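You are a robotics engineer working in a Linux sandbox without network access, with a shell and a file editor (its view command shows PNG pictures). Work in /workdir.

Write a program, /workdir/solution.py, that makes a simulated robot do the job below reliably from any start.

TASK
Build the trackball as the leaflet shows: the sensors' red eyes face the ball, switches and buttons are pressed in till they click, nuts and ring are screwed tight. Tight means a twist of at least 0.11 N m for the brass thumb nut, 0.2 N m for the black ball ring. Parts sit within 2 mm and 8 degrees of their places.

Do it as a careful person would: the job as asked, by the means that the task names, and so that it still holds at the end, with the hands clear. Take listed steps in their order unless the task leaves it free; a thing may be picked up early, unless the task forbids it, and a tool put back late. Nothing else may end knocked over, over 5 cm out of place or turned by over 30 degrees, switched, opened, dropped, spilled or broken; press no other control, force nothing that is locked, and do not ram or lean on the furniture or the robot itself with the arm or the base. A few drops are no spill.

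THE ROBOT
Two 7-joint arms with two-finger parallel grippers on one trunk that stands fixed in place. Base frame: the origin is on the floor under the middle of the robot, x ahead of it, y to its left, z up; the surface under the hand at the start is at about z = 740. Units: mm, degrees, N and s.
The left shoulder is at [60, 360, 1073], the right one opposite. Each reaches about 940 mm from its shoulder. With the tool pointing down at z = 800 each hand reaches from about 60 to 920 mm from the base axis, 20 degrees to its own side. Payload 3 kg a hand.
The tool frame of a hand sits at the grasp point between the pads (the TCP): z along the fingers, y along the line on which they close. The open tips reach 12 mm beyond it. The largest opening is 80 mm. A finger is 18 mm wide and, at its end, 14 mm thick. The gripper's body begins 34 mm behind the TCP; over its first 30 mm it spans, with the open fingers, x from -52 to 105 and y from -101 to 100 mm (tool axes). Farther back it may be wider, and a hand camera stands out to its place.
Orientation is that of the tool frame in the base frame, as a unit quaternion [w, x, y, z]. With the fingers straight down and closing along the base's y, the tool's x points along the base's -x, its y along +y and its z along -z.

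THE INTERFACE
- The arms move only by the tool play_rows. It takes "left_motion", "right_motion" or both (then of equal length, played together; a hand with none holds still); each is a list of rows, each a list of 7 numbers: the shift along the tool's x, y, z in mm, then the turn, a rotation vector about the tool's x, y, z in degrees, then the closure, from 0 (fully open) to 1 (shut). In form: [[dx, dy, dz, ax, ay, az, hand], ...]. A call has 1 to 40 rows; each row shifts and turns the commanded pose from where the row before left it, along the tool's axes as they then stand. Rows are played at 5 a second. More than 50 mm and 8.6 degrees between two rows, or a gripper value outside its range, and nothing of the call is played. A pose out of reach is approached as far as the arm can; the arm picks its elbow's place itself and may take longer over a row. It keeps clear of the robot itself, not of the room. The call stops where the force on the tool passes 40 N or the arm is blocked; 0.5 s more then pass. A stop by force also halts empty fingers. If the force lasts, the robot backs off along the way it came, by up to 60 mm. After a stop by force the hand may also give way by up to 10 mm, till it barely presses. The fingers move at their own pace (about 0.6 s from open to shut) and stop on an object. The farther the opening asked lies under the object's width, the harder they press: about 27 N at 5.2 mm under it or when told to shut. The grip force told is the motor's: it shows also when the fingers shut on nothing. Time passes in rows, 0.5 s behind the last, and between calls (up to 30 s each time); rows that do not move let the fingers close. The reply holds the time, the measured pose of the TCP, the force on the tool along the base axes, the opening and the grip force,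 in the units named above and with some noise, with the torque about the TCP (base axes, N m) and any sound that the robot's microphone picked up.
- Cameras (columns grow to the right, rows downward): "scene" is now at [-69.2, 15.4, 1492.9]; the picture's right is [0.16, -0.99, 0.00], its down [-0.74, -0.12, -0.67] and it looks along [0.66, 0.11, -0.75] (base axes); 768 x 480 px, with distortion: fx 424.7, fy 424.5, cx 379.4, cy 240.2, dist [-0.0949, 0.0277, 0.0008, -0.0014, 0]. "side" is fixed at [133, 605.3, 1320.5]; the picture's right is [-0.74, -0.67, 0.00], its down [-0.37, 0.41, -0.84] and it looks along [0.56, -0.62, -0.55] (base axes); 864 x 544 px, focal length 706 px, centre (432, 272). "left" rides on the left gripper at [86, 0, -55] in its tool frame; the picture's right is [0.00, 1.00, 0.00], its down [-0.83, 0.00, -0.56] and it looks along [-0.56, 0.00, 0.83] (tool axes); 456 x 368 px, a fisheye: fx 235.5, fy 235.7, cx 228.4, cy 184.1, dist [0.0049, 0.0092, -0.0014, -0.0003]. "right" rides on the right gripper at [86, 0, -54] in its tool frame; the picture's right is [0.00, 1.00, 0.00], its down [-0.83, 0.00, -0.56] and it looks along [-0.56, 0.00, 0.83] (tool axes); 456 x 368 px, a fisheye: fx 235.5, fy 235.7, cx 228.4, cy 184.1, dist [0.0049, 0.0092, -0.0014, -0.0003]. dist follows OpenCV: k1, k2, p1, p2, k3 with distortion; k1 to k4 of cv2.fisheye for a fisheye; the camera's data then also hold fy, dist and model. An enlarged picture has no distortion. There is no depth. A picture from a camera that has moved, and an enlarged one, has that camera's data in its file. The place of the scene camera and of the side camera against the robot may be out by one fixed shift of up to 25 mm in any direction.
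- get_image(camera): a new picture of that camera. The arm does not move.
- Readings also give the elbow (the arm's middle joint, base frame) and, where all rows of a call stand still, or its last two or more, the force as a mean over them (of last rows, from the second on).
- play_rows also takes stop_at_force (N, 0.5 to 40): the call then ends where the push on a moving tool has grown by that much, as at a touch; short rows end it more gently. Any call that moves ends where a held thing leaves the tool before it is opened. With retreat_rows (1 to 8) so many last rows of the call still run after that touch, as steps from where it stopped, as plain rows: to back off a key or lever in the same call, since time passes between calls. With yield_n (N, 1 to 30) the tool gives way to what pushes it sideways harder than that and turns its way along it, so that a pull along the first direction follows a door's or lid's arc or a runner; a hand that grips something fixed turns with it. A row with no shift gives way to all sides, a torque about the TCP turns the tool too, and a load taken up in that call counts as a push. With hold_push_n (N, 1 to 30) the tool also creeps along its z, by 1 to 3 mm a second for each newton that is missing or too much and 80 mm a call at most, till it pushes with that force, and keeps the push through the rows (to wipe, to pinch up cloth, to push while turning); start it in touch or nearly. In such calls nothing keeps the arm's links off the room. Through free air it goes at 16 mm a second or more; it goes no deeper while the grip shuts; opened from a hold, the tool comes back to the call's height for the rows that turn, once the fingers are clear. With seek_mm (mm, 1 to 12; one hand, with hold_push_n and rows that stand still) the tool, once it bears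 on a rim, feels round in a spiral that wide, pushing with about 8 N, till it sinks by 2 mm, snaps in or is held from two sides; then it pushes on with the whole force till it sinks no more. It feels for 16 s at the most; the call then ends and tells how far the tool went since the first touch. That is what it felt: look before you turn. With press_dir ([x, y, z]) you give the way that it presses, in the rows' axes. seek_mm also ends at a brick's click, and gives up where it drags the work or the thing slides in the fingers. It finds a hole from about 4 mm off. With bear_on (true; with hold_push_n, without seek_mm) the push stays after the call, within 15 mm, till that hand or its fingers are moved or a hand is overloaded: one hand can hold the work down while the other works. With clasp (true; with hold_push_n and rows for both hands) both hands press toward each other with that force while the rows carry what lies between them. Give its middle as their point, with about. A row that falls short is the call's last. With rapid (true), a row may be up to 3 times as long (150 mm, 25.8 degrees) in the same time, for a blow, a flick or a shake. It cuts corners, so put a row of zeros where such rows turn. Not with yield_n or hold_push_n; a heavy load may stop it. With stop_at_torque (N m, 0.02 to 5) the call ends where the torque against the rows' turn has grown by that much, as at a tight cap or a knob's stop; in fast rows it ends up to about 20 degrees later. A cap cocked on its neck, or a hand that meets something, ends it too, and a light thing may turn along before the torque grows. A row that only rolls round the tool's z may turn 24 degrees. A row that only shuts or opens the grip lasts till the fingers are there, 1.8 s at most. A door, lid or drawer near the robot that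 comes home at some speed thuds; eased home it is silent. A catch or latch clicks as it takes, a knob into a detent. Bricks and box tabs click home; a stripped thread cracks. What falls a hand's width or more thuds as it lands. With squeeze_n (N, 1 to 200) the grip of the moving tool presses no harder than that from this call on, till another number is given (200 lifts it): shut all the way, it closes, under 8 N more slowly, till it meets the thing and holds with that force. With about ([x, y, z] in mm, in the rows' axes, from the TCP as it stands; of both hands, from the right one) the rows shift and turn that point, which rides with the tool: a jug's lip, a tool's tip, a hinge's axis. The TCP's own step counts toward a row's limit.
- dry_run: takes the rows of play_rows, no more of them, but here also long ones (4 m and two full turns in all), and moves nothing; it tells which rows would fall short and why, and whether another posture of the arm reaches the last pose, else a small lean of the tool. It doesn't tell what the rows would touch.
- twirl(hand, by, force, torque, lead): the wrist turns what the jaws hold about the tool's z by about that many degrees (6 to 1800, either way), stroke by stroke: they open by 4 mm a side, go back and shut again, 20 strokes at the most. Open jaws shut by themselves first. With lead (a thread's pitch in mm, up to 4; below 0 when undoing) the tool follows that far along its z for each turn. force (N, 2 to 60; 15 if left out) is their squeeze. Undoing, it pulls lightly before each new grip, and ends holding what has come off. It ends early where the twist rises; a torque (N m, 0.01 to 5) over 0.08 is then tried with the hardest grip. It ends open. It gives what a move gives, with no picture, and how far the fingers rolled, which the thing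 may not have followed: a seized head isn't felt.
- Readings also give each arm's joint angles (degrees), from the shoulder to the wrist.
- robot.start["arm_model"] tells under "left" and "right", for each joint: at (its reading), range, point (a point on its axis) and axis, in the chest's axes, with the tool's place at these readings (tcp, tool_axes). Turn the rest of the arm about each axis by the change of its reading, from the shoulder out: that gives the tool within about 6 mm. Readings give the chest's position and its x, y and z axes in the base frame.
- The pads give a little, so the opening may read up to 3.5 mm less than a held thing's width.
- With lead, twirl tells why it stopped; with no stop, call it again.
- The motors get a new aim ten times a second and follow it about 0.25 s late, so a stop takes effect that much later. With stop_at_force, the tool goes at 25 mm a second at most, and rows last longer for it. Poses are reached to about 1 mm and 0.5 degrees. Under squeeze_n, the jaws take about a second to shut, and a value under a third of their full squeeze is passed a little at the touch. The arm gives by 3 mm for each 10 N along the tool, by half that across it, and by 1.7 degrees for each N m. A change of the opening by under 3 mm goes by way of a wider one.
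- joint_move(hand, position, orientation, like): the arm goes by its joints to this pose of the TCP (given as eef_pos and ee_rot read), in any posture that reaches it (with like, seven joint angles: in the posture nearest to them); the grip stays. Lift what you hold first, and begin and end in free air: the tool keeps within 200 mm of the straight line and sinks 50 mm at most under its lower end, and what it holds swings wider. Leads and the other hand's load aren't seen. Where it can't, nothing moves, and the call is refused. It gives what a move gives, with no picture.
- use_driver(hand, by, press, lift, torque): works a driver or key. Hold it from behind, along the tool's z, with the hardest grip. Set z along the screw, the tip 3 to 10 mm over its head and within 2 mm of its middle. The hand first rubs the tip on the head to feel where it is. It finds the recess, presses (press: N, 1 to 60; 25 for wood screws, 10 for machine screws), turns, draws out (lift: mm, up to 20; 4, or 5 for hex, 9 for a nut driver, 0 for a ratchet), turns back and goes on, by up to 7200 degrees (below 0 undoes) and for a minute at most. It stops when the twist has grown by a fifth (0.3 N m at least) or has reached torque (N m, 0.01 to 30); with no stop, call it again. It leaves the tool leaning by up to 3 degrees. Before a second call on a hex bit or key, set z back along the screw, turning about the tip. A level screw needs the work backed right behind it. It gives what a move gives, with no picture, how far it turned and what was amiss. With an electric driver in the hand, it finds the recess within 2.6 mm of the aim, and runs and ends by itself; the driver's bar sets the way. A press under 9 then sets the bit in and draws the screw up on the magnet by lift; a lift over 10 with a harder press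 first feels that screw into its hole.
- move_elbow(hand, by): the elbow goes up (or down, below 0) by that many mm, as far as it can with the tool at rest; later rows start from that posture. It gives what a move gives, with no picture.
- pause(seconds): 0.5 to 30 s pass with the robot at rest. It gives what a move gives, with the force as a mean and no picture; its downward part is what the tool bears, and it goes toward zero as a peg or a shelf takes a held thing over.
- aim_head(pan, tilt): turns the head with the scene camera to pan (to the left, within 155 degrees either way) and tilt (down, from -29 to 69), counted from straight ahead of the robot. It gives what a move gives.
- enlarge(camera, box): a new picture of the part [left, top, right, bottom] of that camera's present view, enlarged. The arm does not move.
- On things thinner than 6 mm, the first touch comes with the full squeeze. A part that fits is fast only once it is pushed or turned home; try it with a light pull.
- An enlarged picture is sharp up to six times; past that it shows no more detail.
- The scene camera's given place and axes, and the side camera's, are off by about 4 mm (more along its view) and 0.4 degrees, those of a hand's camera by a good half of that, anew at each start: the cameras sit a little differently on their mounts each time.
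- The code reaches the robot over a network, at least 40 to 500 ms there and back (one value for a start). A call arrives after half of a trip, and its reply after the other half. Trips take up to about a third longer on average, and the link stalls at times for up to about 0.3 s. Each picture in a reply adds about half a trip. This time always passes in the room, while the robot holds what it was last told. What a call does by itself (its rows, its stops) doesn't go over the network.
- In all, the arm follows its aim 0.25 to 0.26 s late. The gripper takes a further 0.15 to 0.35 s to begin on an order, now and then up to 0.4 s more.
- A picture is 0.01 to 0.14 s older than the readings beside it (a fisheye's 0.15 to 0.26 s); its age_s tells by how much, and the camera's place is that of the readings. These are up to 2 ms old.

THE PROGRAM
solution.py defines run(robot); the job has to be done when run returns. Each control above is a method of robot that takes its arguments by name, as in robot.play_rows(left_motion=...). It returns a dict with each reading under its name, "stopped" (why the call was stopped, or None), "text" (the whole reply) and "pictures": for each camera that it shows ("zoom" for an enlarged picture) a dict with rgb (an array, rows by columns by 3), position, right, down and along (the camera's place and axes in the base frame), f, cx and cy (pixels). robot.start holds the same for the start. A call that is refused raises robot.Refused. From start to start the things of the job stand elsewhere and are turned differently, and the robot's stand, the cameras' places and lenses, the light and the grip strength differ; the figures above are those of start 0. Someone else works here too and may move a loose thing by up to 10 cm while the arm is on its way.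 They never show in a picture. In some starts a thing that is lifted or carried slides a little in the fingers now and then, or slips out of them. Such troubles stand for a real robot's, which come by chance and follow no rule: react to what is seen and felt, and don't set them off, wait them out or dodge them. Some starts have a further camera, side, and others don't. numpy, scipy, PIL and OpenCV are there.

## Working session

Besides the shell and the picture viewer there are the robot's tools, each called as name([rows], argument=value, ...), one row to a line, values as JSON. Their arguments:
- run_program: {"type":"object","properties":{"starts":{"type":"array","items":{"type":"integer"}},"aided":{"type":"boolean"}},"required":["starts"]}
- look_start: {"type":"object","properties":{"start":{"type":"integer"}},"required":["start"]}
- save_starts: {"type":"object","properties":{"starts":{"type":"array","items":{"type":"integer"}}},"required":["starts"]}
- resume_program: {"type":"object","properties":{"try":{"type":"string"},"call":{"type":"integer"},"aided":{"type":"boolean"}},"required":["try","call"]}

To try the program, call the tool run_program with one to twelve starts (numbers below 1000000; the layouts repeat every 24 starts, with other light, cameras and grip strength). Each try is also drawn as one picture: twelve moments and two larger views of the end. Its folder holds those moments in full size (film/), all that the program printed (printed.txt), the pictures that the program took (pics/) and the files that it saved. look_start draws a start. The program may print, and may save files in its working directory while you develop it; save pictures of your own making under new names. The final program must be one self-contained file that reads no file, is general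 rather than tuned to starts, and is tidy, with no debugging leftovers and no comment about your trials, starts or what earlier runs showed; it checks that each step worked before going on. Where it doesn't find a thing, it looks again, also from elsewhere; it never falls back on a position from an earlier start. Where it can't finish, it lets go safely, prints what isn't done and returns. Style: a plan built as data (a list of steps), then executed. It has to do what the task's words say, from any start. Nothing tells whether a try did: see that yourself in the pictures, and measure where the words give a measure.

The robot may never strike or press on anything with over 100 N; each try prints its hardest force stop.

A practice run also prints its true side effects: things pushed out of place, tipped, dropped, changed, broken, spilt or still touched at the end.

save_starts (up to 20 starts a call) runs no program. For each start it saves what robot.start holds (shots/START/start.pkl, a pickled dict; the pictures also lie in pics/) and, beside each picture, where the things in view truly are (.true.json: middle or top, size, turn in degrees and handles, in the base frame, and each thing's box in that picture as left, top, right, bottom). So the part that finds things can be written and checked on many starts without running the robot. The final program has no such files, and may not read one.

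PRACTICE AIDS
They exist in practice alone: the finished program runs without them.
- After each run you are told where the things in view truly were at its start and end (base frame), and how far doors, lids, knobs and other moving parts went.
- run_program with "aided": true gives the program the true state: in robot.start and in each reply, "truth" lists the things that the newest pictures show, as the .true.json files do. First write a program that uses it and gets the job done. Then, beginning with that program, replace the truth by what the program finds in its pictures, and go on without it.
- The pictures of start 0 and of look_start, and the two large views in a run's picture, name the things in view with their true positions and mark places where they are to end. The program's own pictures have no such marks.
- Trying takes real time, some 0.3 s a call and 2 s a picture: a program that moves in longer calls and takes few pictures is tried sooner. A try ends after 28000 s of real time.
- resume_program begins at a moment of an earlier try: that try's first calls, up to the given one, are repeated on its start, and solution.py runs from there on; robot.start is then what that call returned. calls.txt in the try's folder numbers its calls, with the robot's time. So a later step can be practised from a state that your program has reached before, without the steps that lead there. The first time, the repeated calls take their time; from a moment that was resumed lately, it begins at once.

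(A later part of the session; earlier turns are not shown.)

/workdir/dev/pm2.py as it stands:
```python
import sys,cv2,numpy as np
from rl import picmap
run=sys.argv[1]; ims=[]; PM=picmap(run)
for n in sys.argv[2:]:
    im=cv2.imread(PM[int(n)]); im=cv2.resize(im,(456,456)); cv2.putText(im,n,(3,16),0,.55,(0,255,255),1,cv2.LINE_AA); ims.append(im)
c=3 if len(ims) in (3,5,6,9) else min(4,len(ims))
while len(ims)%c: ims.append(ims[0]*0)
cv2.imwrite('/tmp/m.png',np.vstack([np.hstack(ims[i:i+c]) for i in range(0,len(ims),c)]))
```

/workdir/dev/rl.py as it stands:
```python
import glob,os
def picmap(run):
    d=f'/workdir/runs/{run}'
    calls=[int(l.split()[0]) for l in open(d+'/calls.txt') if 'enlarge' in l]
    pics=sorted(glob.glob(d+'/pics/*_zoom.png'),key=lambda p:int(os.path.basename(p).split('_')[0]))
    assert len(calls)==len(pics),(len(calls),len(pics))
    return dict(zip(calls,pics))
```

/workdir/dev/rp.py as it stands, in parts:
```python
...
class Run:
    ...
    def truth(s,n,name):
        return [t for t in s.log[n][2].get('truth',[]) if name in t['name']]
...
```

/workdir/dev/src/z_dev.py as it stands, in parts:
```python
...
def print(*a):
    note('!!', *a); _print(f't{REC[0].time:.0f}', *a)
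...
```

run_program(starts=[57,54,50], aided=true)

```text
start 57: the program ran to its end; ended at 1363 s after 726 calls; force stops 0; side effects: none; picture: runs/025_start57/film.png
truly, at the start (base frame, mm): steel roller middle [618.0, 238.0, 759.0], turned -90.0 degrees; steel roller middle [666.0, 238.0, 759.0], turned -90.0 degrees; steel roller middle [714.0, 238.0, 759.0], turned -90.0 degrees; blue sensor middle [585.0, 274.0, 757.0], turned -126.0 degrees; blue sensor middle [784.0, 18.0, 757.0], turned -57.0 degrees; grey scroll wheel middle [782.0, 238.0, 763.0], turned -90.0 degrees; trackball cover middle [668.0, -30.0, 762.0], turned -90.0 degrees; yellow ball middle [649.0, 366.0, 769.0], turned -37.0 degrees; teal click switch middle [434.0, 311.0, 749.0], turned -93.0 degrees; teal click switch middle [749.0, 473.0, 749.0], turned 20.0 degrees; brass thumb nut middle [609.0, -114.0, 756.0], turned 38.0 degrees; brass thumb nut middle [688.0, -116.0, 756.0], turned -111.0 degrees; brass thumb nut middle [834.0, 99.0, 756.0], turned -63.0 degrees; black ball ring middle [800.0, -76.0, 752.0], turned -122.0 degrees; red button middle [809.0, 381.0, 757.0], turned -135.0 degrees; red button middle [555.0, 119.0, 753.0], turned 85.0 degrees
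truly, at the end (base frame, mm): steel roller middle [699.0, 101.0, 769.0], turned -30.0 degrees; steel roller middle [699.0, 137.0, 769.0], turned -150.0 degrees; steel roller middle [731.0, 119.0, 769.0], turned 90.0 degrees; blue sensor middle [728.0, 151.0, 769.0], turned -30.0 degrees; blue sensor middle [728.0, 87.0, 769.0], turned -150.0 degrees; grey scroll wheel middle [650.0, 119.0, 776.0], turned -90.0 degrees; trackball cover middle [684.0, 118.0, 774.0], turned -90.0 degrees; yellow ball middle [710.0, 119.0, 786.0], turned -52.0 degrees; teal click switch middle [650.0, 149.0, 768.0], turned -90.0 degrees; teal click switch middle [650.0, 89.0, 768.0], turned -90.0 degrees; brass thumb nut middle [750.0, 81.0, 794.0], turned -141.0 degrees; brass thumb nut middle [750.0, 157.0, 794.0], turned 68.0 degrees; brass thumb nut middle [617.0, 119.0, 794.0], turned 145.0 degrees; black ball ring middle [710.0, 118.0, 790.0], turned -137.0 degrees; red button middle [650.0, 88.0, 786.0], turned 146.0 degrees; red button middle [650.0, 148.0, 786.0], turned 60.0 degrees
t1363 The trackball is built.

start 54: the program ran to its end; ended at 1409 s after 651 calls; force stops 0; side effects: none; picture: runs/025_start54/film.png
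truly, at the start (base frame, mm): steel roller middle [568.0, 38.0, 759.0], turned -90.0 degrees; steel roller middle [616.0, 38.0, 759.0], turned -90.0 degrees; steel roller middle [664.0, 38.0, 759.0], turned -90.0 degrees; blue sensor middle [749.0, 173.0, 757.0], turned -22.0 degrees; blue sensor middle [525.0, 25.0, 757.0], turned -113.0 degrees; grey scroll wheel middle [732.0, 38.0, 763.0], turned -90.0 degrees; trackball cover middle [591.0, -212.0, 762.0], turned 87.0 degrees; yellow ball middle [550.0, 115.0, 769.0], turned -62.0 degrees; teal click switch middle [548.0, 176.0, 755.0], turned -107.0 degrees; teal click switch middle [748.0, -8.0, 755.0], turned -165.0 degrees; brass thumb nut middle [799.0, 85.0, 756.0], turned 21.0 degrees; brass thumb nut middle [805.0, -95.0, 756.0], turned 93.0 degrees; brass thumb nut middle [497.0, -91.0, 749.0], turned 141.0 degrees; black ball ring middle [765.0, -295.0, 752.0], turned 164.0 degrees; red button middle [788.0, 131.0, 756.0], turned 14.0 degrees; red button middle [700.0, 219.0, 749.0], turned -90.0 degrees
truly, at the end (base frame, mm): steel roller middle [648.0, -98.0, 769.0], turned -31.0 degrees; steel roller middle [649.0, -62.0, 769.0], turned -151.0 degrees; steel roller middle [680.0, -80.0, 769.0], turned -91.0 degrees; blue sensor middle [677.0, -113.0, 769.0], turned -151.0 degrees; blue sensor middle [678.0, -49.0, 769.0], turned -31.0 degrees; grey scroll wheel middle [599.0, -79.0, 776.0], turned -91.0 degrees; trackball cover middle [633.0, -80.0, 774.0], turned -92.0 degrees; yellow ball middle [659.0, -80.0, 786.0], turned -78.0 degrees; teal click switch middle [599.0, -109.0, 768.0], turned 88.0 degrees; teal click switch middle [600.0, -49.0, 768.0], turned -91.0 degrees; brass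 thumb nut middle [698.0, -119.0, 794.0], turned -32.0 degrees; brass thumb nut middle [700.0, -43.0, 794.0], turned 59.0 degrees; brass thumb nut middle [566.0, -78.0, 794.0], turned 4.0 degrees; black ball ring middle [659.0, -80.0, 790.0], turned 133.0 degrees; red button middle [600.0, -49.0, 786.0], turned -21.0 degrees; red button middle [598.0, -109.0, 786.0], turned 140.0 degrees
t1409 The trackball is built.

start 50: the program ran to its end; ended at 1213 s after 653 calls; force stops 0; side effects: none; picture: runs/025_start50/film.png
truly, at the start (base frame, mm): steel roller middle [568.0, 138.0, 759.0], turned -90.0 degrees; steel roller middle [616.0, 138.0, 759.0], turned -90.0 degrees; steel roller middle [664.0, 138.0, 759.0], turned -90.0 degrees; blue sensor middle [634.0, -71.0, 757.0], turned -127.0 degrees; blue sensor middle [617.0, -170.0, 757.0], turned -15.0 degrees; grey scroll wheel middle [732.0, 138.0, 763.0], turned -90.0 degrees; trackball cover middle [524.0, -144.0, 762.0], turned -180.0 degrees; yellow ball middle [702.0, 278.0, 769.0], turned 68.0 degrees; teal click switch middle [762.0, 184.0, 755.0], turned -64.0 degrees; teal click switch middle [662.0, 188.0, 755.0], turned 93.0 degrees; brass thumb nut middle [785.0, -165.0, 756.0], turned 31.0 degrees; brass thumb nut middle [743.0, -223.0, 756.0], turned 102.0 degrees; brass thumb nut middle [490.0, -9.0, 749.0], turned 79.0 degrees; black ball ring middle [717.0, -109.0, 752.0], turned -48.0 degrees; red button middle [576.0, 328.0, 749.0], turned 27.0 degrees; red button middle [758.0, 18.0, 756.0], turned -42.0 degrees
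truly, at the end (base frame, mm): steel roller middle [647.0, 0.0, 769.0], turned -31.0 degrees; steel roller middle [648.0, 37.0, 769.0], turned -151.0 degrees; steel roller middle [679.0, 17.0, 769.0], turned -91.0 degrees; blue sensor middle [678.0, 49.0, 769.0], turned -31.0 degrees; blue sensor middle [676.0, -14.0, 769.0], turned -152.0 degrees; grey scroll wheel middle [598.0, 20.0, 776.0], turned -92.0 degrees; trackball cover middle [632.0, 19.0, 774.0], turned -92.0 degrees; yellow ball middle [658.0, 18.0, 786.0], turned 52.0 degrees; teal click switch middle [597.0, -10.0, 768.0], turned -92.0 degrees; teal click switch middle [599.0, 50.0, 768.0], turned 88.0 degrees; brass thumb nut middle [699.0, 55.0, 794.0], turned -156.0 degrees; brass thumb nut middle [697.0, -21.0, 794.0], turned -38.0 degrees; brass thumb nut middle [565.0, 20.0, 794.0], turned 146.0 degrees; black ball ring middle [658.0, 18.0, 790.0], turned -1.0 degrees; red button middle [597.0, -10.0, 786.0], turned 9.0 degrees; red button middle [599.0, 50.0, 786.0], turned -5.0 degrees
t1213 The trackball is built.
```

```bash
cd /workdir/dev; cat > t51.py <<'E'
from rp import *
r=Run(sys.argv[1]); last=None
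for n,e in enumerate(r.log):
    if isinstance(e[2],dict):
        for t in r.truth(n,sys.argv[2]):
            c=(tuple(t['centre']),t.get('turn'),t.get('tilt'))
            if c!=last: print(n,e[0],c)
            last=c
E
python3 t51.py 024_start57 cover; grep stock ../runs/024_start57/trace.txt | cut -c1-200; python3 pm2.py 024_start57 91 93
```

```text
0 start ((668.0, -30.0, 762.0), None, 0)
86 play_rows ((680.0, 7.0, 762.0), None, 0)
98 play_rows ((679.0, 7.0, 762.0), None, 0)
104 play_rows ((654.0, -4.0, 762.0), None, 0)
105 play_rows ((650.0, -5.0, 762.0), None, 0)
110 play_rows ((649.0, -5.0, 762.0), None, 0)
119 play_rows ((649.0, -6.0, 762.0), None, 0)
122 play_rows ((649.0, -5.0, 762.0), None, 0)
132 play_rows ((650.0, -6.0, 762.0), None, 0)
133 play_rows ((649.0, -6.0, 762.0), None, 0)
[12 t6] stock True [682.56 119.65 759.4   -0.    -0.    -0.03] [('cover', 669, -32, 0.9), ('ball', 650, 368, 0.89), ('ring', 802, -79, 0.9), ('button', 556, 117, 0.98), ('button', 809, 380, 0.69), ('s
```

run_program(starts=[12,13,14,15,16,17,18,19,20,21,22,23])

```text
start 12: the program ran to its end; ended at 1768 s after 876 calls; force stops 0; side effects: none; picture: runs/026_start12/film.png
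truly, at the start (base frame, mm): steel roller middle [618.0, 38.0, 759.0], turned -90.0 degrees; steel roller middle [666.0, 38.0, 759.0], turned -90.0 degrees; steel roller middle [714.0, 38.0, 759.0], turned -90.0 degrees; blue sensor middle [584.0, 4.0, 757.0], turned -124.0 degrees; blue sensor middle [816.0, 114.0, 751.0], turned 155.0 degrees; grey scroll wheel middle [782.0, 38.0, 763.0], turned -90.0 degrees; trackball cover middle [645.0, -240.0, 762.0], turned -5.0 degrees; yellow ball middle [823.0, 140.0, 769.0], turned 44.0 degrees; teal click switch middle [520.0, 29.0, 749.0], turned -38.0 degrees; teal click switch middle [546.0, -55.0, 749.0], turned -113.0 degrees; brass thumb nut middle [840.0, -50.0, 756.0], turned -50.0 degrees; brass thumb nut middle [562.0, -153.0, 749.0], turned -27.0 degrees; brass thumb nut middle [850.0, -143.0, 756.0], turned 154.0 degrees; black ball ring middle [810.0, -266.0, 752.0], turned -90.0 degrees; red button middle [463.0, 142.0, 749.0], turned 50.0 degrees; red button middle [623.0, 226.0, 749.0], turned 103.0 degrees
truly, at the end (base frame, mm): steel roller middle [700.0, -97.0, 769.0], turned -30.0 degrees; steel roller middle [700.0, -60.0, 769.0], turned -150.0 degrees; steel roller middle [731.0, -78.0, 769.0], turned -90.0 degrees; blue sensor middle [729.0, -47.0, 769.0], turned -30.0 degrees; blue sensor middle [729.0, -111.0, 769.0], turned -150.0 degrees; grey scroll wheel middle [650.0, -79.0, 776.0], turned -91.0 degrees; trackball cover middle [684.0, -78.0, 774.0], turned -90.0 degrees; yellow ball middle [710.0, -79.0, 786.0], turned 46.0 degrees; teal click switch middle [651.0, -48.0, 768.0], turned -91.0 degrees; teal click switch middle [650.0, -108.0, 768.0], turned -91.0 degrees; brass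 thumb nut middle [751.0, -41.0, 794.0], turned 88.0 degrees; brass thumb nut middle [617.0, -78.0, 794.0], turned 151.0 degrees; brass thumb nut middle [750.0, -117.0, 794.0], turned 100.0 degrees; black ball ring middle [710.0, -78.0, 790.0], turned -115.0 degrees; red button middle [650.0, -48.0, 786.0], turned 61.0 degrees; red button middle [650.0, -108.0, 786.0], turned 98.0 degrees
t277 sensor 2: the fingers shut to 0.0 mm on the sensor
t325 sensor 2: the fingers shut to 0.0 mm on the sensor
t378 sensor 2: the fingers shut to 0.0 mm on the sensor
t1768 The trackball is built.

start 13: the program ran to its end; ended at 1180 s after 662 calls; force stops 0; side effects: none; picture: runs/026_start13/film.png
truly, at the start (base frame, mm): steel roller middle [568.0, 188.0, 759.0], turned -90.0 degrees; steel roller middle [616.0, 188.0, 759.0], turned -90.0 degrees; steel roller middle [664.0, 188.0, 759.0], turned -90.0 degrees; blue sensor middle [733.0, -44.0, 757.0], turned 100.0 degrees; blue sensor middle [731.0, -4.0, 757.0], turned -120.0 degrees; grey scroll wheel middle [732.0, 188.0, 763.0], turned -90.0 degrees; trackball cover middle [559.0, -110.0, 762.0], turned 61.0 degrees; yellow ball middle [497.0, 335.0, 762.0], turned -170.0 degrees; teal click switch middle [649.0, 319.0, 755.0], turned -131.0 degrees; teal click switch middle [657.0, 375.0, 749.0], turned 67.0 degrees; brass thumb nut middle [758.0, 69.0, 756.0], turned -2.0 degrees; brass thumb nut middle [682.0, -16.0, 756.0], turned 23.0 degrees; brass thumb nut middle [779.0, 31.0, 756.0], turned 16.0 degrees; black ball ring middle [761.0, -131.0, 752.0], turned -143.0 degrees; red button middle [513.0, 170.0, 753.0], turned 95.0 degrees; red button middle [475.0, 231.0, 749.0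], turned -126.0 degrees
truly, at the end (base frame, mm): steel roller middle [648.0, 50.0, 769.0], turned 149.0 degrees; steel roller middle [649.0, 86.0, 769.0], turned -151.0 degrees; steel roller middle [680.0, 67.0, 769.0], turned -91.0 degrees; blue sensor middle [678.0, 100.0, 769.0], turned -31.0 degrees; blue sensor middle [677.0, 36.0, 769.0], turned -151.0 degrees; grey scroll wheel middle [600.0, 68.0, 776.0], turned -90.0 degrees; trackball cover middle [633.0, 67.0, 774.0], turned -90.0 degrees; yellow ball middle [659.0, 68.0, 786.0], turned 175.0 degrees; teal click switch middle [600.0, 98.0, 767.0], turned -90.0 degrees; teal click switch middle [599.0, 38.0, 768.0], turned 90.0 degrees; brass thumb nut middle [700.0, 106.0, 794.0], turned 78.0 degrees; brass thumb nut middle [566.0, 69.0, 794.0], turned 144.0 degrees; brass thumb nut middle [699.0, 30.0, 794.0], turned -152.0 degrees; black ball ring middle [659.0, 67.0, 790.0], turned -169.0 degrees; red button middle [599.0, 98.0, 786.0], turned 156.0 degrees; red button middle [599.0, 38.0, 786.0], turned -118.0 degrees
t368 switch 2: the switch is no longer where it was
t1180 The trackball is built.

start 14: the program ran to its end; ended at 1482 s after 780 calls; force stops 0; side effects: none; picture: runs/026_start14/film.png
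truly, at the start (base frame, mm): steel roller middle [618.0, 88.0, 759.0], turned -90.0 degrees; steel roller middle [666.0, 88.0, 759.0], turned -90.0 degrees; steel roller middle [714.0, 88.0, 759.0], turned -90.0 degrees; blue sensor middle [587.0, 81.0, 757.0], turned -5.0 degrees; blue sensor middle [680.0, 211.0, 757.0], turned -60.0 degrees; grey scroll wheel middle [782.0, 88.0, 763.0], turned -90.0 degrees; trackball cover middle [603.0, -196.0, 762.0], turned 111.0 degrees; yellow ball middle [829.0, -13.0, 769.0], turned -140.0 degrees; teal click switch middle [494.0, 216.0, 749.0], turned -58.0 degrees; teal click switch middle [758.0, 125.0, 755.0], turned 6.0 degrees; brass thumb nut middle [833.0, 77.0, 756.0], turned -25.0 degrees; brass thumb nut middle [692.0, 131.0, 756.0], turned 125.0 degrees; brass thumb nut middle [828.0, -167.0, 756.0], turned -19.0 degrees; black ball ring middle [821.0, -257.0, 752.0], turned -109.0 degrees; red button middle [480.0, -41.0, 749.0], turned -121.0 degrees; red button middle [584.0, 314.0, 749.0], turned -3.0 degrees
truly, at the end (base frame, mm): steel roller middle [700.0, -48.0, 769.0], turned -30.0 degrees; steel roller middle [700.0, -11.0, 769.0], turned -150.0 degrees; steel roller middle [732.0, -29.0, 769.0], turned -90.0 degrees; blue sensor middle [729.0, 2.0, 769.0], turned -30.0 degrees; blue sensor middle [729.0, -61.0, 769.0], turned -150.0 degrees; grey scroll wheel middle [651.0, -30.0, 776.0], turned -89.0 degrees; trackball cover middle [685.0, -30.0, 774.0], turned -89.0 degrees; yellow ball middle [711.0, -29.0, 786.0], turned 118.0 degrees; teal click switch middle [651.0, -60.0, 768.0], turned -90.0 degrees; teal click switch middle [650.0, 0.0, 768.0], turned -89.0 degrees; brass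 thumb nut middle [750.0, 9.0, 794.0], turned 176.0 degrees; brass thumb nut middle [618.0, -30.0, 794.0], turned 73.0 degrees; brass thumb nut middle [751.0, -67.0, 794.0], turned 163.0 degrees; black ball ring middle [711.0, -30.0, 790.0], turned -146.0 degrees; red button middle [651.0, 0.0, 786.0], turned -49.0 degrees; red button middle [651.0, -60.0, 786.0], turned -112.0 degrees
t379 switch 1: a switch is not where it was seen
t1282 ball ring: the fingers met something above the ring
t1482 The trackball is built.

start 15: the program ran to its end; ended at 1391 s after 704 calls; force stops 0; side effects: none; picture: runs/026_start15/film.png
truly, at the start (base frame, mm): steel roller middle [618.0, 138.0, 759.0], turned -90.0 degrees; steel roller middle [666.0, 138.0, 759.0], turned -90.0 degrees; steel roller middle [714.0, 138.0, 759.0], turned -90.0 degrees; blue sensor middle [841.0, 245.0, 757.0], turned 5.0 degrees; blue sensor middle [601.0, 256.0, 757.0], turned 5.0 degrees; grey scroll wheel middle [782.0, 138.0, 763.0], turned -90.0 degrees; trackball cover middle [631.0, -142.0, 762.0], turned 154.0 degrees; yellow ball middle [823.0, 83.0, 769.0], turned 136.0 degrees; teal click switch middle [564.0, 315.0, 745.0], turned 27.0 degrees; teal click switch middle [712.0, 268.0, 755.0], turned -62.0 degrees; brass thumb nut middle [772.0, -197.0, 756.0], turned -35.0 degrees; brass thumb nut middle [558.0, -5.0, 749.0], turned 164.0 degrees; brass thumb nut middle [732.0, -218.0, 756.0], turned -90.0 degrees; black ball ring middle [772.0, -120.0, 752.0], turned 147.0 degrees; red button middle [785.0, 319.0, 749.0], turned 126.0 degrees; red button middle [487.0, 205.0, 749.0], turned 91.0 degrees
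truly, at the end (base frame, mm): steel roller middle [698.0, 3.0, 769.0], turned 151.0 degrees; steel roller middle [698.0, 40.0, 769.0], turned -149.0 degrees; steel roller middle [730.0, 22.0, 769.0], turned -89.0 degrees; blue sensor middle [727.0, 54.0, 769.0], turned -29.0 degrees; blue sensor middle [728.0, -10.0, 769.0], turned -149.0 degrees; grey scroll wheel middle [649.0, 20.0, 776.0], turned -89.0 degrees; trackball cover middle [683.0, 22.0, 774.0], turned -89.0 degrees; yellow ball middle [709.0, 21.0, 786.0], turned -148.0 degrees; teal click switch middle [649.0, -10.0, 768.0], turned -89.0 degrees; teal click switch middle [648.0, 50.0, 768.0], turned -89.0 degrees; brass thumb nut middle [748.0, 60.0, 794.0], turned 165.0 degrees; brass thumb nut middle [616.0, 20.0, 794.0], turned 22.0 degrees; brass thumb nut middle [749.0, -16.0, 794.0], turned 19.0 degrees; black ball ring middle [709.0, 22.0, 790.0], turned 91.0 degrees; red button middle [649.0, -9.0, 786.0], turned 118.0 degrees; red button middle [649.0, 51.0, 786.0], turned 90.0 degrees
t47 roller 1: the roller is no longer in the fingers
t1391 The trackball is built.

start 16: the program ran to its end; ended at 1376 s after 699 calls; force stops 0; side effects: none; picture: runs/026_start16/film.png
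truly, at the start (base frame, mm): steel roller middle [568.0, 138.0, 759.0], turned -90.0 degrees; steel roller middle [616.0, 138.0, 759.0], turned -90.0 degrees; steel roller middle [664.0, 138.0, 759.0], turned -90.0 degrees; blue sensor middle [799.0, 166.0, 757.0], turned 33.0 degrees; blue sensor middle [795.0, -74.0, 757.0], turned 170.0 degrees; grey scroll wheel middle [732.0, 138.0, 763.0], turned -90.0 degrees; trackball cover middle [618.0, -130.0, 762.0], turned -90.0 degrees; yellow ball middle [535.0, 254.0, 769.0], turned -82.0 degrees; teal click switch middle [594.0, 317.0, 749.0], turned -88.0 degrees; teal click switch middle [767.0, 5.0, 755.0], turned 55.0 degrees; brass thumb nut middle [732.0, 174.0, 756.0], turned 10.0 degrees; brass thumb nut middle [602.0, -226.0, 756.0], turned 178.0 degrees; brass thumb nut middle [508.0, -28.0, 749.0], turned 155.0 degrees; black ball ring middle [760.0, -166.0, 752.0], turned -90.0 degrees; red button middle [705.0, 272.0, 756.0], turned -179.0 degrees; red button middle [499.0, 96.0, 749.0], turned 97.0 degrees
truly, at the end (base frame, mm): steel roller middle [648.0, 4.0, 769.0], turned -30.0 degrees; steel roller middle [648.0, 40.0, 769.0], turned -150.0 degrees; steel roller middle [679.0, 22.0, 769.0], turned -90.0 degrees; blue sensor middle [677.0, -10.0, 769.0], turned -150.0 degrees; blue sensor middle [677.0, 54.0, 769.0], turned -30.0 degrees; grey scroll wheel middle [599.0, 21.0, 776.0], turned -90.0 degrees; trackball cover middle [632.0, 22.0, 774.0], turned -90.0 degrees; yellow ball middle [658.0, 22.0, 786.0], turned -97.0 degrees; teal click switch middle [598.0, -8.0, 768.0], turned -90.0 degrees; teal click switch middle [598.0, 52.0, 768.0], turned -90.0 degrees; brass thumb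 nut middle [698.0, 60.0, 794.0], turned 123.0 degrees; brass thumb nut middle [698.0, -16.0, 794.0], turned 33.0 degrees; brass thumb nut middle [565.0, 22.0, 794.0], turned -176.0 degrees; black ball ring middle [658.0, 22.0, 790.0], turned -107.0 degrees; red button middle [598.0, -8.0, 786.0], turned 81.0 degrees; red button middle [598.0, 52.0, 786.0], turned 153.0 degrees
t1376 The trackball is built.

start 17: the program ran to its end; ended at 1420 s after 733 calls; force stops 0; side effects: none; picture: runs/026_start17/film.png
truly, at the start (base frame, mm): steel roller middle [568.0, 88.0, 759.0], turned -90.0 degrees; steel roller middle [616.0, 88.0, 759.0], turned -90.0 degrees; steel roller middle [664.0, 88.0, 759.0], turned -90.0 degrees; blue sensor middle [687.0, 206.0, 757.0], turned -136.0 degrees; blue sensor middle [781.0, -138.0, 757.0], turned 103.0 degrees; grey scroll wheel middle [732.0, 88.0, 763.0], turned -90.0 degrees; trackball cover middle [618.0, -180.0, 762.0], turned -90.0 degrees; yellow ball middle [534.0, 172.0, 769.0], turned 43.0 degrees; teal click switch middle [512.0, -169.0, 752.0], turned -142.0 degrees; teal click switch middle [801.0, 6.0, 755.0], turned 87.0 degrees; brass thumb nut middle [775.0, 85.0, 756.0], turned 78.0 degrees; brass thumb nut middle [488.0, -84.0, 749.0], turned -18.0 degrees; brass thumb nut middle [661.0, -281.0, 756.0], turned -96.0 degrees; black ball ring middle [746.0, -259.0, 752.0], turned -5.0 degrees; red button middle [464.0, -51.0, 749.0], turned 65.0 degrees; red button middle [470.0, 292.0, 749.0], turned 154.0 degrees
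truly, at the end (base frame, mm): steel roller middle [650.0, -44.0, 769.0], turned -30.0 degrees; steel roller middle [651.0, -8.0, 769.0], turned -150.0 degrees; steel roller middle [682.0, -26.0, 769.0], turned -90.0 degrees; blue sensor middle [680.0, 6.0, 769.0], turned -30.0 degrees; blue sensor middle [679.0, -58.0, 769.0], turned -150.0 degrees; grey scroll wheel middle [601.0, -26.0, 776.0], turned -90.0 degrees; trackball cover middle [635.0, -26.0, 774.0], turned -90.0 degrees; yellow ball middle [661.0, -26.0, 786.0], turned 27.0 degrees; teal click switch middle [601.0, 4.0, 768.0], turned -90.0 degrees; teal click switch middle [601.0, -56.0, 768.0], turned 90.0 degrees; brass thumb nut middle [701.0, 12.0, 794.0], turned -108.0 degrees; brass thumb nut middle [568.0, -26.0, 794.0], turned 29.0 degrees; brass thumb nut middle [701.0, -64.0, 794.0], turned 139.0 degrees; black ball ring middle [661.0, -27.0, 790.0], turned -52.0 degrees; red button middle [601.0, 4.0, 786.0], turned 142.0 degrees; red button middle [601.0, -56.0, 786.0], turned 56.0 degrees
t792 thumb nut 2: the nut is no longer where it was
t1420 The trackball is built.

start 18: the program ran to its end; ended at 1201 s after 649 calls; force stops 0; side effects: none; picture: runs/026_start18/film.png
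truly, at the start (base frame, mm): steel roller middle [568.0, 238.0, 759.0], turned -90.0 degrees; steel roller middle [616.0, 238.0, 759.0], turned -90.0 degrees; steel roller middle [664.0, 238.0, 759.0], turned -90.0 degrees; blue sensor middle [662.0, 459.0, 750.0], turned 69.0 degrees; blue sensor middle [788.0, 251.0, 757.0], turned -24.0 degrees; grey scroll wheel middle [732.0, 238.0, 763.0], turned -90.0 degrees; trackball cover middle [565.0, -26.0, 762.0], turned 95.0 degrees; yellow ball middle [489.0, 243.0, 762.0], turned -9.0 degrees; teal click switch middle [752.0, 446.0, 749.0], turned -93.0 degrees; teal click switch middle [566.0, 379.0, 755.0], turned -65.0 degrees; brass thumb nut middle [765.0, 90.0, 756.0], turned -76.0 degrees; brass thumb nut middle [496.0, 100.0, 749.0], turned 73.0 degrees; brass thumb nut middle [658.0, -130.0, 756.0], turned -25.0 degrees; black ball ring middle [733.0, -32.0, 752.0], turned -18.0 degrees; red button middle [767.0, 191.0, 756.0], turned -44.0 degrees; red button middle [513.0, 410.0, 749.0], turned 11.0 degrees
truly, at the end (base frame, mm): steel roller middle [641.0, 103.0, 769.0], turned -31.0 degrees; steel roller middle [642.0, 139.0, 769.0], turned -151.0 degrees; steel roller middle [673.0, 121.0, 769.0], turned -91.0 degrees; blue sensor middle [670.0, 89.0, 769.0], turned -151.0 degrees; blue sensor middle [671.0, 153.0, 769.0], turned -30.0 degrees; grey scroll wheel middle [592.0, 122.0, 776.0], turned -91.0 degrees; trackball cover middle [626.0, 121.0, 774.0], turned -91.0 degrees; yellow ball middle [652.0, 121.0, 786.0], turned -2.0 degrees; teal click switch middle [592.0, 92.0, 768.0], turned 89.0 degrees; teal click switch middle [593.0, 152.0, 768.0], turned -90.0 degrees; brass thumb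 nut middle [693.0, 159.0, 794.0], turned -5.0 degrees; brass thumb nut middle [559.0, 122.0, 794.0], turned 102.0 degrees; brass thumb nut middle [692.0, 83.0, 794.0], turned -143.0 degrees; black ball ring middle [652.0, 121.0, 790.0], turned 12.0 degrees; red button middle [592.0, 151.0, 786.0], turned -98.0 degrees; red button middle [592.0, 91.0, 786.0], turned -33.0 degrees
t1080 button 1: the button is no longer where it was
t1201 The trackball is built.

start 19: the program ran to its end; ended at 1405 s after 639 calls; force stops 0; side effects: none; picture: runs/026_start19/film.png
truly, at the start (base frame, mm): steel roller middle [568.0, 38.0, 759.0], turned -90.0 degrees; steel roller middle [616.0, 38.0, 759.0], turned -90.0 degrees; steel roller middle [664.0, 38.0, 759.0], turned -90.0 degrees; blue sensor middle [597.0, 182.0, 757.0], turned 4.0 degrees; blue sensor middle [733.0, -212.0, 757.0], turned 124.0 degrees; grey scroll wheel middle [732.0, 38.0, 763.0], turned -90.0 degrees; trackball cover middle [585.0, -239.0, 762.0], turned 176.0 degrees; yellow ball middle [684.0, 83.0, 769.0], turned -95.0 degrees; teal click switch middle [785.0, 69.0, 755.0], turned 69.0 degrees; teal click switch middle [688.0, 177.0, 755.0], turned 29.0 degrees; brass thumb nut middle [512.0, 65.0, 749.0], turned -77.0 degrees; brass thumb nut middle [784.0, -187.0, 756.0], turned 28.0 degrees; brass thumb nut middle [678.0, -328.0, 756.0], turned -57.0 degrees; black ball ring middle [759.0, -284.0, 752.0], turned -52.0 degrees; red button middle [495.0, 197.0, 749.0], turned 20.0 degrees; red button middle [468.0, 71.0, 749.0], turned 73.0 degrees
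truly, at the end (base frame, mm): steel roller middle [645.0, -99.0, 769.0], turned -31.0 degrees; steel roller middle [645.0, -62.0, 769.0], turned -151.0 degrees; steel roller middle [677.0, -81.0, 769.0], turned -91.0 degrees; blue sensor middle [673.0, -113.0, 769.0], turned -151.0 degrees; blue sensor middle [675.0, -50.0, 769.0], turned -31.0 degrees; grey scroll wheel middle [596.0, -80.0, 776.0], turned -92.0 degrees; trackball cover middle [630.0, -81.0, 774.0], turned -91.0 degrees; yellow ball middle [656.0, -81.0, 786.0], turned -110.0 degrees; teal click switch middle [596.0, -49.0, 768.0], turned -92.0 degrees; teal click switch middle [595.0, -109.0, 768.0], turned -91.0 degrees; brass thumb nut middle [563.0, -79.0, 794.0], turned -13.0 degrees; brass thumb nut middle [697.0, -44.0, 794.0], turned -136.0 degrees; brass thumb nut middle [695.0, -120.0, 794.0], turned 163.0 degrees; black ball ring middle [656.0, -81.0, 790.0], turned -110.0 degrees; red button middle [595.0, -110.0, 786.0], turned -50.0 degrees; red button middle [596.0, -50.0, 786.0], turned 128.0 degrees
t1173 ball ring: the ring is no longer where it was
t1405 The trackball is built.

start 20: the program ran to its end; ended at 1232 s after 647 calls; force stops 0; side effects: none; picture: runs/026_start20/film.png
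truly, at the start (base frame, mm): steel roller middle [568.0, 188.0, 759.0], turned -90.0 degrees; steel roller middle [616.0, 188.0, 759.0], turned -90.0 degrees; steel roller middle [664.0, 188.0, 759.0], turned -90.0 degrees; blue sensor middle [806.0, -173.0, 757.0], turned 60.0 degrees; blue sensor middle [498.0, 149.0, 749.0], turned 177.0 degrees; grey scroll wheel middle [732.0, 188.0, 763.0], turned -90.0 degrees; trackball cover middle [531.0, -83.0, 762.0], turned 168.0 degrees; yellow ball middle [504.0, 350.0, 762.0], turned -54.0 degrees; teal click switch middle [782.0, 188.0, 755.0], turned -62.0 degrees; teal click switch middle [526.0, 273.0, 755.0], turned 111.0 degrees; brass thumb nut middle [627.0, -90.0, 756.0], turned 22.0 degrees; brass thumb nut middle [734.0, -40.0, 756.0], turned -120.0 degrees; brass thumb nut middle [777.0, -40.0, 756.0], turned -35.0 degrees; black ball ring middle [681.0, -119.0, 752.0], turned 89.0 degrees; red button middle [505.0, 100.0, 749.0], turned 34.0 degrees; red button middle [713.0, 338.0, 759.0], turned -170.0 degrees
truly, at the end (base frame, mm): steel roller middle [645.0, 52.0, 769.0], turned 149.0 degrees; steel roller middle [646.0, 88.0, 769.0], turned -151.0 degrees; steel roller middle [677.0, 70.0, 769.0], turned -91.0 degrees; blue sensor middle [674.0, 38.0, 769.0], turned -151.0 degrees; blue sensor middle [675.0, 102.0, 769.0], turned -30.0 degrees; grey scroll wheel middle [597.0, 71.0, 776.0], turned -91.0 degrees; trackball cover middle [630.0, 71.0, 774.0], turned -91.0 degrees; yellow ball middle [656.0, 70.0, 786.0], turned -85.0 degrees; teal click switch middle [596.0, 41.0, 768.0], turned -91.0 degrees; teal click switch middle [597.0, 101.0, 768.0], turned 90.0 degrees; brass thumb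 nut middle [563.0, 71.0, 794.0], turned -102.0 degrees; brass thumb nut middle [697.0, 108.0, 794.0], turned 112.0 degrees; brass thumb nut middle [696.0, 32.0, 794.0], turned -179.0 degrees; black ball ring middle [656.0, 70.0, 790.0], turned 157.0 degrees; red button middle [596.0, 101.0, 786.0], turned 75.0 degrees; red button middle [596.0, 41.0, 786.0], turned 102.0 degrees
t1232 The trackball is built.

start 21: the program ran to its end; ended at 1276 s after 678 calls; force stops 0; side effects: none; picture: runs/026_start21/film.png
truly, at the start (base frame, mm): steel roller middle [618.0, 88.0, 759.0], turned -90.0 degrees; steel roller middle [666.0, 88.0, 759.0], turned -90.0 degrees; steel roller middle [714.0, 88.0, 759.0], turned -90.0 degrees; blue sensor middle [830.0, -26.0, 757.0], turned -139.0 degrees; blue sensor middle [534.0, -3.0, 750.0], turned 3.0 degrees; grey scroll wheel middle [782.0, 88.0, 763.0], turned -90.0 degrees; trackball cover middle [668.0, -180.0, 762.0], turned -90.0 degrees; yellow ball middle [770.0, 213.0, 769.0], turned -171.0 degrees; teal click switch middle [520.0, 88.0, 749.0], turned 132.0 degrees; teal click switch middle [562.0, 270.0, 749.0], turned 77.0 degrees; brass thumb nut middle [548.0, -59.0, 749.0], turned 36.0 degrees; brass thumb nut middle [791.0, -99.0, 756.0], turned -1.0 degrees; brass thumb nut middle [684.0, -274.0, 756.0], turned -114.0 degrees; black ball ring middle [828.0, -244.0, 752.0], turned 82.0 degrees; red button middle [549.0, 222.0, 754.0], turned 91.0 degrees; red button middle [516.0, 214.0, 749.0], turned -26.0 degrees
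truly, at the end (base frame, mm): steel roller middle [701.0, -49.0, 769.0], turned -31.0 degrees; steel roller middle [702.0, -13.0, 769.0], turned -151.0 degrees; steel roller middle [733.0, -31.0, 769.0], turned -91.0 degrees; blue sensor middle [730.0, -63.0, 769.0], turned -151.0 degrees; blue sensor middle [731.0, 0.0, 769.0], turned -31.0 degrees; grey scroll wheel middle [652.0, -31.0, 776.0], turned -91.0 degrees; trackball cover middle [686.0, -31.0, 774.0], turned -91.0 degrees; yellow ball middle [712.0, -31.0, 786.0], turned 174.0 degrees; teal click switch middle [652.0, -1.0, 768.0], turned 89.0 degrees; teal click switch middle [651.0, -61.0, 768.0], turned -91.0 degrees; brass thumb nut middle [619.0, -30.0, 794.0], turned 162.0 degrees; brass thumb nut middle [752.0, 6.0, 794.0], turned -136.0 degrees; brass thumb nut middle [751.0, -70.0, 794.0], turned 116.0 degrees; black ball ring middle [712.0, -32.0, 790.0], turned 52.0 degrees; red button middle [652.0, -1.0, 786.0], turned 134.0 degrees; red button middle [652.0, -61.0, 786.0], turned -37.0 degrees
t1276 The trackball is built.

start 22: the program ran to its end; ended at 1499 s after 704 calls; force stops 0; side effects: none; picture: runs/026_start22/film.png
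truly, at the start (base frame, mm): steel roller middle [568.0, 38.0, 759.0], turned -90.0 degrees; steel roller middle [616.0, 38.0, 759.0], turned -90.0 degrees; steel roller middle [664.0, 38.0, 759.0], turned -90.0 degrees; blue sensor middle [516.0, 115.0, 748.0], turned 82.0 degrees; blue sensor middle [509.0, -206.0, 750.0], turned 57.0 degrees; grey scroll wheel middle [732.0, 38.0, 763.0], turned -90.0 degrees; trackball cover middle [618.0, -230.0, 762.0], turned -90.0 degrees; yellow ball middle [580.0, 159.0, 769.0], turned -104.0 degrees; teal click switch middle [797.0, 73.0, 755.0], turned 116.0 degrees; teal click switch middle [567.0, -4.0, 755.0], turned 78.0 degrees; brass thumb nut middle [675.0, 93.0, 756.0], turned 66.0 degrees; brass thumb nut middle [781.0, -1.0, 756.0], turned 129.0 degrees; brass thumb nut middle [563.0, -305.0, 756.0], turned -159.0 degrees; black ball ring middle [760.0, -266.0, 752.0], turned -90.0 degrees; red button middle [509.0, -43.0, 749.0], turned -126.0 degrees; red button middle [645.0, 259.0, 749.0], turned 37.0 degrees
truly, at the end (base frame, mm): steel roller middle [647.0, -98.0, 769.0], turned -32.0 degrees; steel roller middle [648.0, -62.0, 769.0], turned -152.0 degrees; steel roller middle [679.0, -81.0, 769.0], turned -92.0 degrees; blue sensor middle [675.0, -113.0, 769.0], turned -152.0 degrees; blue sensor middle [677.0, -49.0, 769.0], turned -32.0 degrees; grey scroll wheel middle [598.0, -79.0, 776.0], turned -92.0 degrees; trackball cover middle [631.0, -80.0, 774.0], turned -92.0 degrees; yellow ball middle [658.0, -81.0, 786.0], turned -121.0 degrees; teal click switch middle [597.0, -109.0, 768.0], turned 88.0 degrees; teal click switch middle [599.0, -49.0, 768.0], turned 89.0 degrees; brass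 thumb nut middle [565.0, -78.0, 794.0], turned 171.0 degrees; brass thumb nut middle [699.0, -44.0, 794.0], turned -42.0 degrees; brass thumb nut middle [697.0, -120.0, 794.0], turned 108.0 degrees; black ball ring middle [657.0, -81.0, 790.0], turned -109.0 degrees; red button middle [598.0, -49.0, 786.0], turned -87.0 degrees; red button middle [596.0, -109.0, 786.0], turned -63.0 degrees
t1499 The trackball is built.

start 23: the program ran to its end; ended at 1195 s after 670 calls; force stops 0; side effects: none; picture: runs/026_start23/film.png
truly, at the start (base frame, mm): steel roller middle [618.0, 88.0, 759.0], turned -90.0 degrees; steel roller middle [666.0, 88.0, 759.0], turned -90.0 degrees; steel roller middle [714.0, 88.0, 759.0], turned -90.0 degrees; blue sensor middle [547.0, -40.0, 749.0], turned 171.0 degrees; blue sensor middle [638.0, -255.0, 757.0], turned 20.0 degrees; grey scroll wheel middle [782.0, 88.0, 763.0], turned -90.0 degrees; trackball cover middle [668.0, -180.0, 762.0], turned -90.0 degrees; yellow ball middle [811.0, -44.0, 769.0], turned 173.0 degrees; teal click switch middle [535.0, 226.0, 749.0], turned -107.0 degrees; teal click switch middle [858.0, 232.0, 755.0], turned -46.0 degrees; brass thumb nut middle [760.0, 148.0, 756.0], turned 55.0 degrees; brass thumb nut middle [578.0, -88.0, 756.0], turned -99.0 degrees; brass thumb nut middle [558.0, 51.0, 749.0], turned 58.0 degrees; black ball ring middle [810.0, -216.0, 752.0], turned -90.0 degrees; red button middle [587.0, 202.0, 756.0], turned -157.0 degrees; red button middle [801.0, 228.0, 756.0], turned 138.0 degrees
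truly, at the end (base frame, mm): steel roller middle [699.0, -47.0, 769.0], turned -30.0 degrees; steel roller middle [699.0, -11.0, 769.0], turned -150.0 degrees; steel roller middle [731.0, -29.0, 769.0], turned -90.0 degrees; blue sensor middle [728.0, 3.0, 769.0], turned -30.0 degrees; blue sensor middle [728.0, -61.0, 769.0], turned -149.0 degrees; grey scroll wheel middle [650.0, -29.0, 776.0], turned -90.0 degrees; trackball cover middle [683.0, -29.0, 774.0], turned -90.0 degrees; yellow ball middle [710.0, -29.0, 786.0], turned 113.0 degrees; teal click switch middle [650.0, 1.0, 768.0], turned -90.0 degrees; teal click switch middle [650.0, -59.0, 768.0], turned 90.0 degrees; brass thumb nut middle [749.0, 9.0, 794.0], turned 80.0 degrees; brass thumb nut middle [617.0, -29.0, 794.0], turned 29.0 degrees; brass thumb nut middle [750.0, -67.0, 794.0], turned 90.0 degrees; black ball ring middle [709.0, -29.0, 790.0], turned -111.0 degrees; red button middle [649.0, 1.0, 786.0], turned -148.0 degrees; red button middle [649.0, -59.0, 786.0], turned 108.0 degrees
t1195 The trackball is built.
```

```bash
cd /workdir/dev; cp -r src src_026; ls; wc -l src/* prog.py; cat mkp.sh mkd.sh tr.sh
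```

```text
Ms.pkl
an4.py
an4b.py
base0.json
base1.json
benches.pkl
cal.pkl
cases.pkl
collect016.py
dump.py
e1.py
e10.py
e11.py
e12.py
e13.py
e2.py
e3.py
e4.py
e5.py
e6.py
e7.py
e8.py
e9.py
ed.py
fing.py
fit0.py
fitbase.py
fitbase2.py
fitparts.py
grip.py
meas.py
meas2.py
mk.sh
mkd.sh
mkdrop.sh
mkp.sh
mont.py
mounts.pkl
o0.txt
o1.txt
o2.txt
o5.txt
perview.pkl
pm.py
pm2.py
prog.py
rl.py
rp.py
sheet.py
src
src_020
src_021
src_022
src_023
src_024
src_026
t1.py
t10.py
t11.py
t12.py
t13.py
t14.py
t15.py
t16.py
t17.py
t18.py
t19.py
t2.py
t20.py
t21.py
t22.py
t23.py
t24.py
t25.py
t26.py
t27.py
t28.py
t29.py
t3.py
t30.py
t31.py
t32.py
t33.py
t34.py
t35.py
t36.py
t37.py
t38.py
t39.py
t4.py
t40.py
t41.py
t42.py
t43.py
t44.py
t45.py
t46.py
t47.py
t48.py
t49.py
t5.py
t50.py
t51.py
t6.py
t7.py
t8.py
t8x.py
t9.py
tl.py
tr.sh
vt.py
x1.py
xlib.py
   182 src/a_geom.py
   188 src/b_models.py
   276 src/c_vision.py
   182 src/d_hand.py
   271 src/e_bench.py
   223 src/f_planner.py
   470 src/g_assembler.py
    31 src/h_plan.py
    71 src/z_dev.py
    44 src/z_drop.txt
  1823 prog.py
  3761 total
#!/bin/bash
# builds dev/prog.py from dev/src/*.py
cat /workdir/dev/src/[a-y]_*.py > /workdir/dev/prog.py
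#!/bin/bash
# dev build: program + hook -> solution.py
bash /workdir/dev/mkp.sh; cat /workdir/dev/prog.py /workdir/dev/src/z_dev.py > /workdir/solution.py; cd /workdir; python3 -c "import solution"
#!/bin/bash
# tr.sh run start from to
f=/workdir/runs/$1_start$2/trace.txt; [ -f $f ] || f=/workdir/runs/$1_start$2/printed.txt
sed -E "s/ ?(left|right) joints allow a turn about the tool's z of: \[[^]]*\]//; s/\| stops so far[^|]*//" $f | grep -vE '^t[0-9]' | grep -vE '\{\} \[.*w [0-9.]+ *$' | grep -vE "squeeze_n': 200\} \[.*w [0-9.]+ *$" | awk -v a=${3:-0} -v b=${4:-99999} '{n=substr($1,2)+0; if(n>=a&&n<=b)print}' | cut -c1-${5:-210}
```

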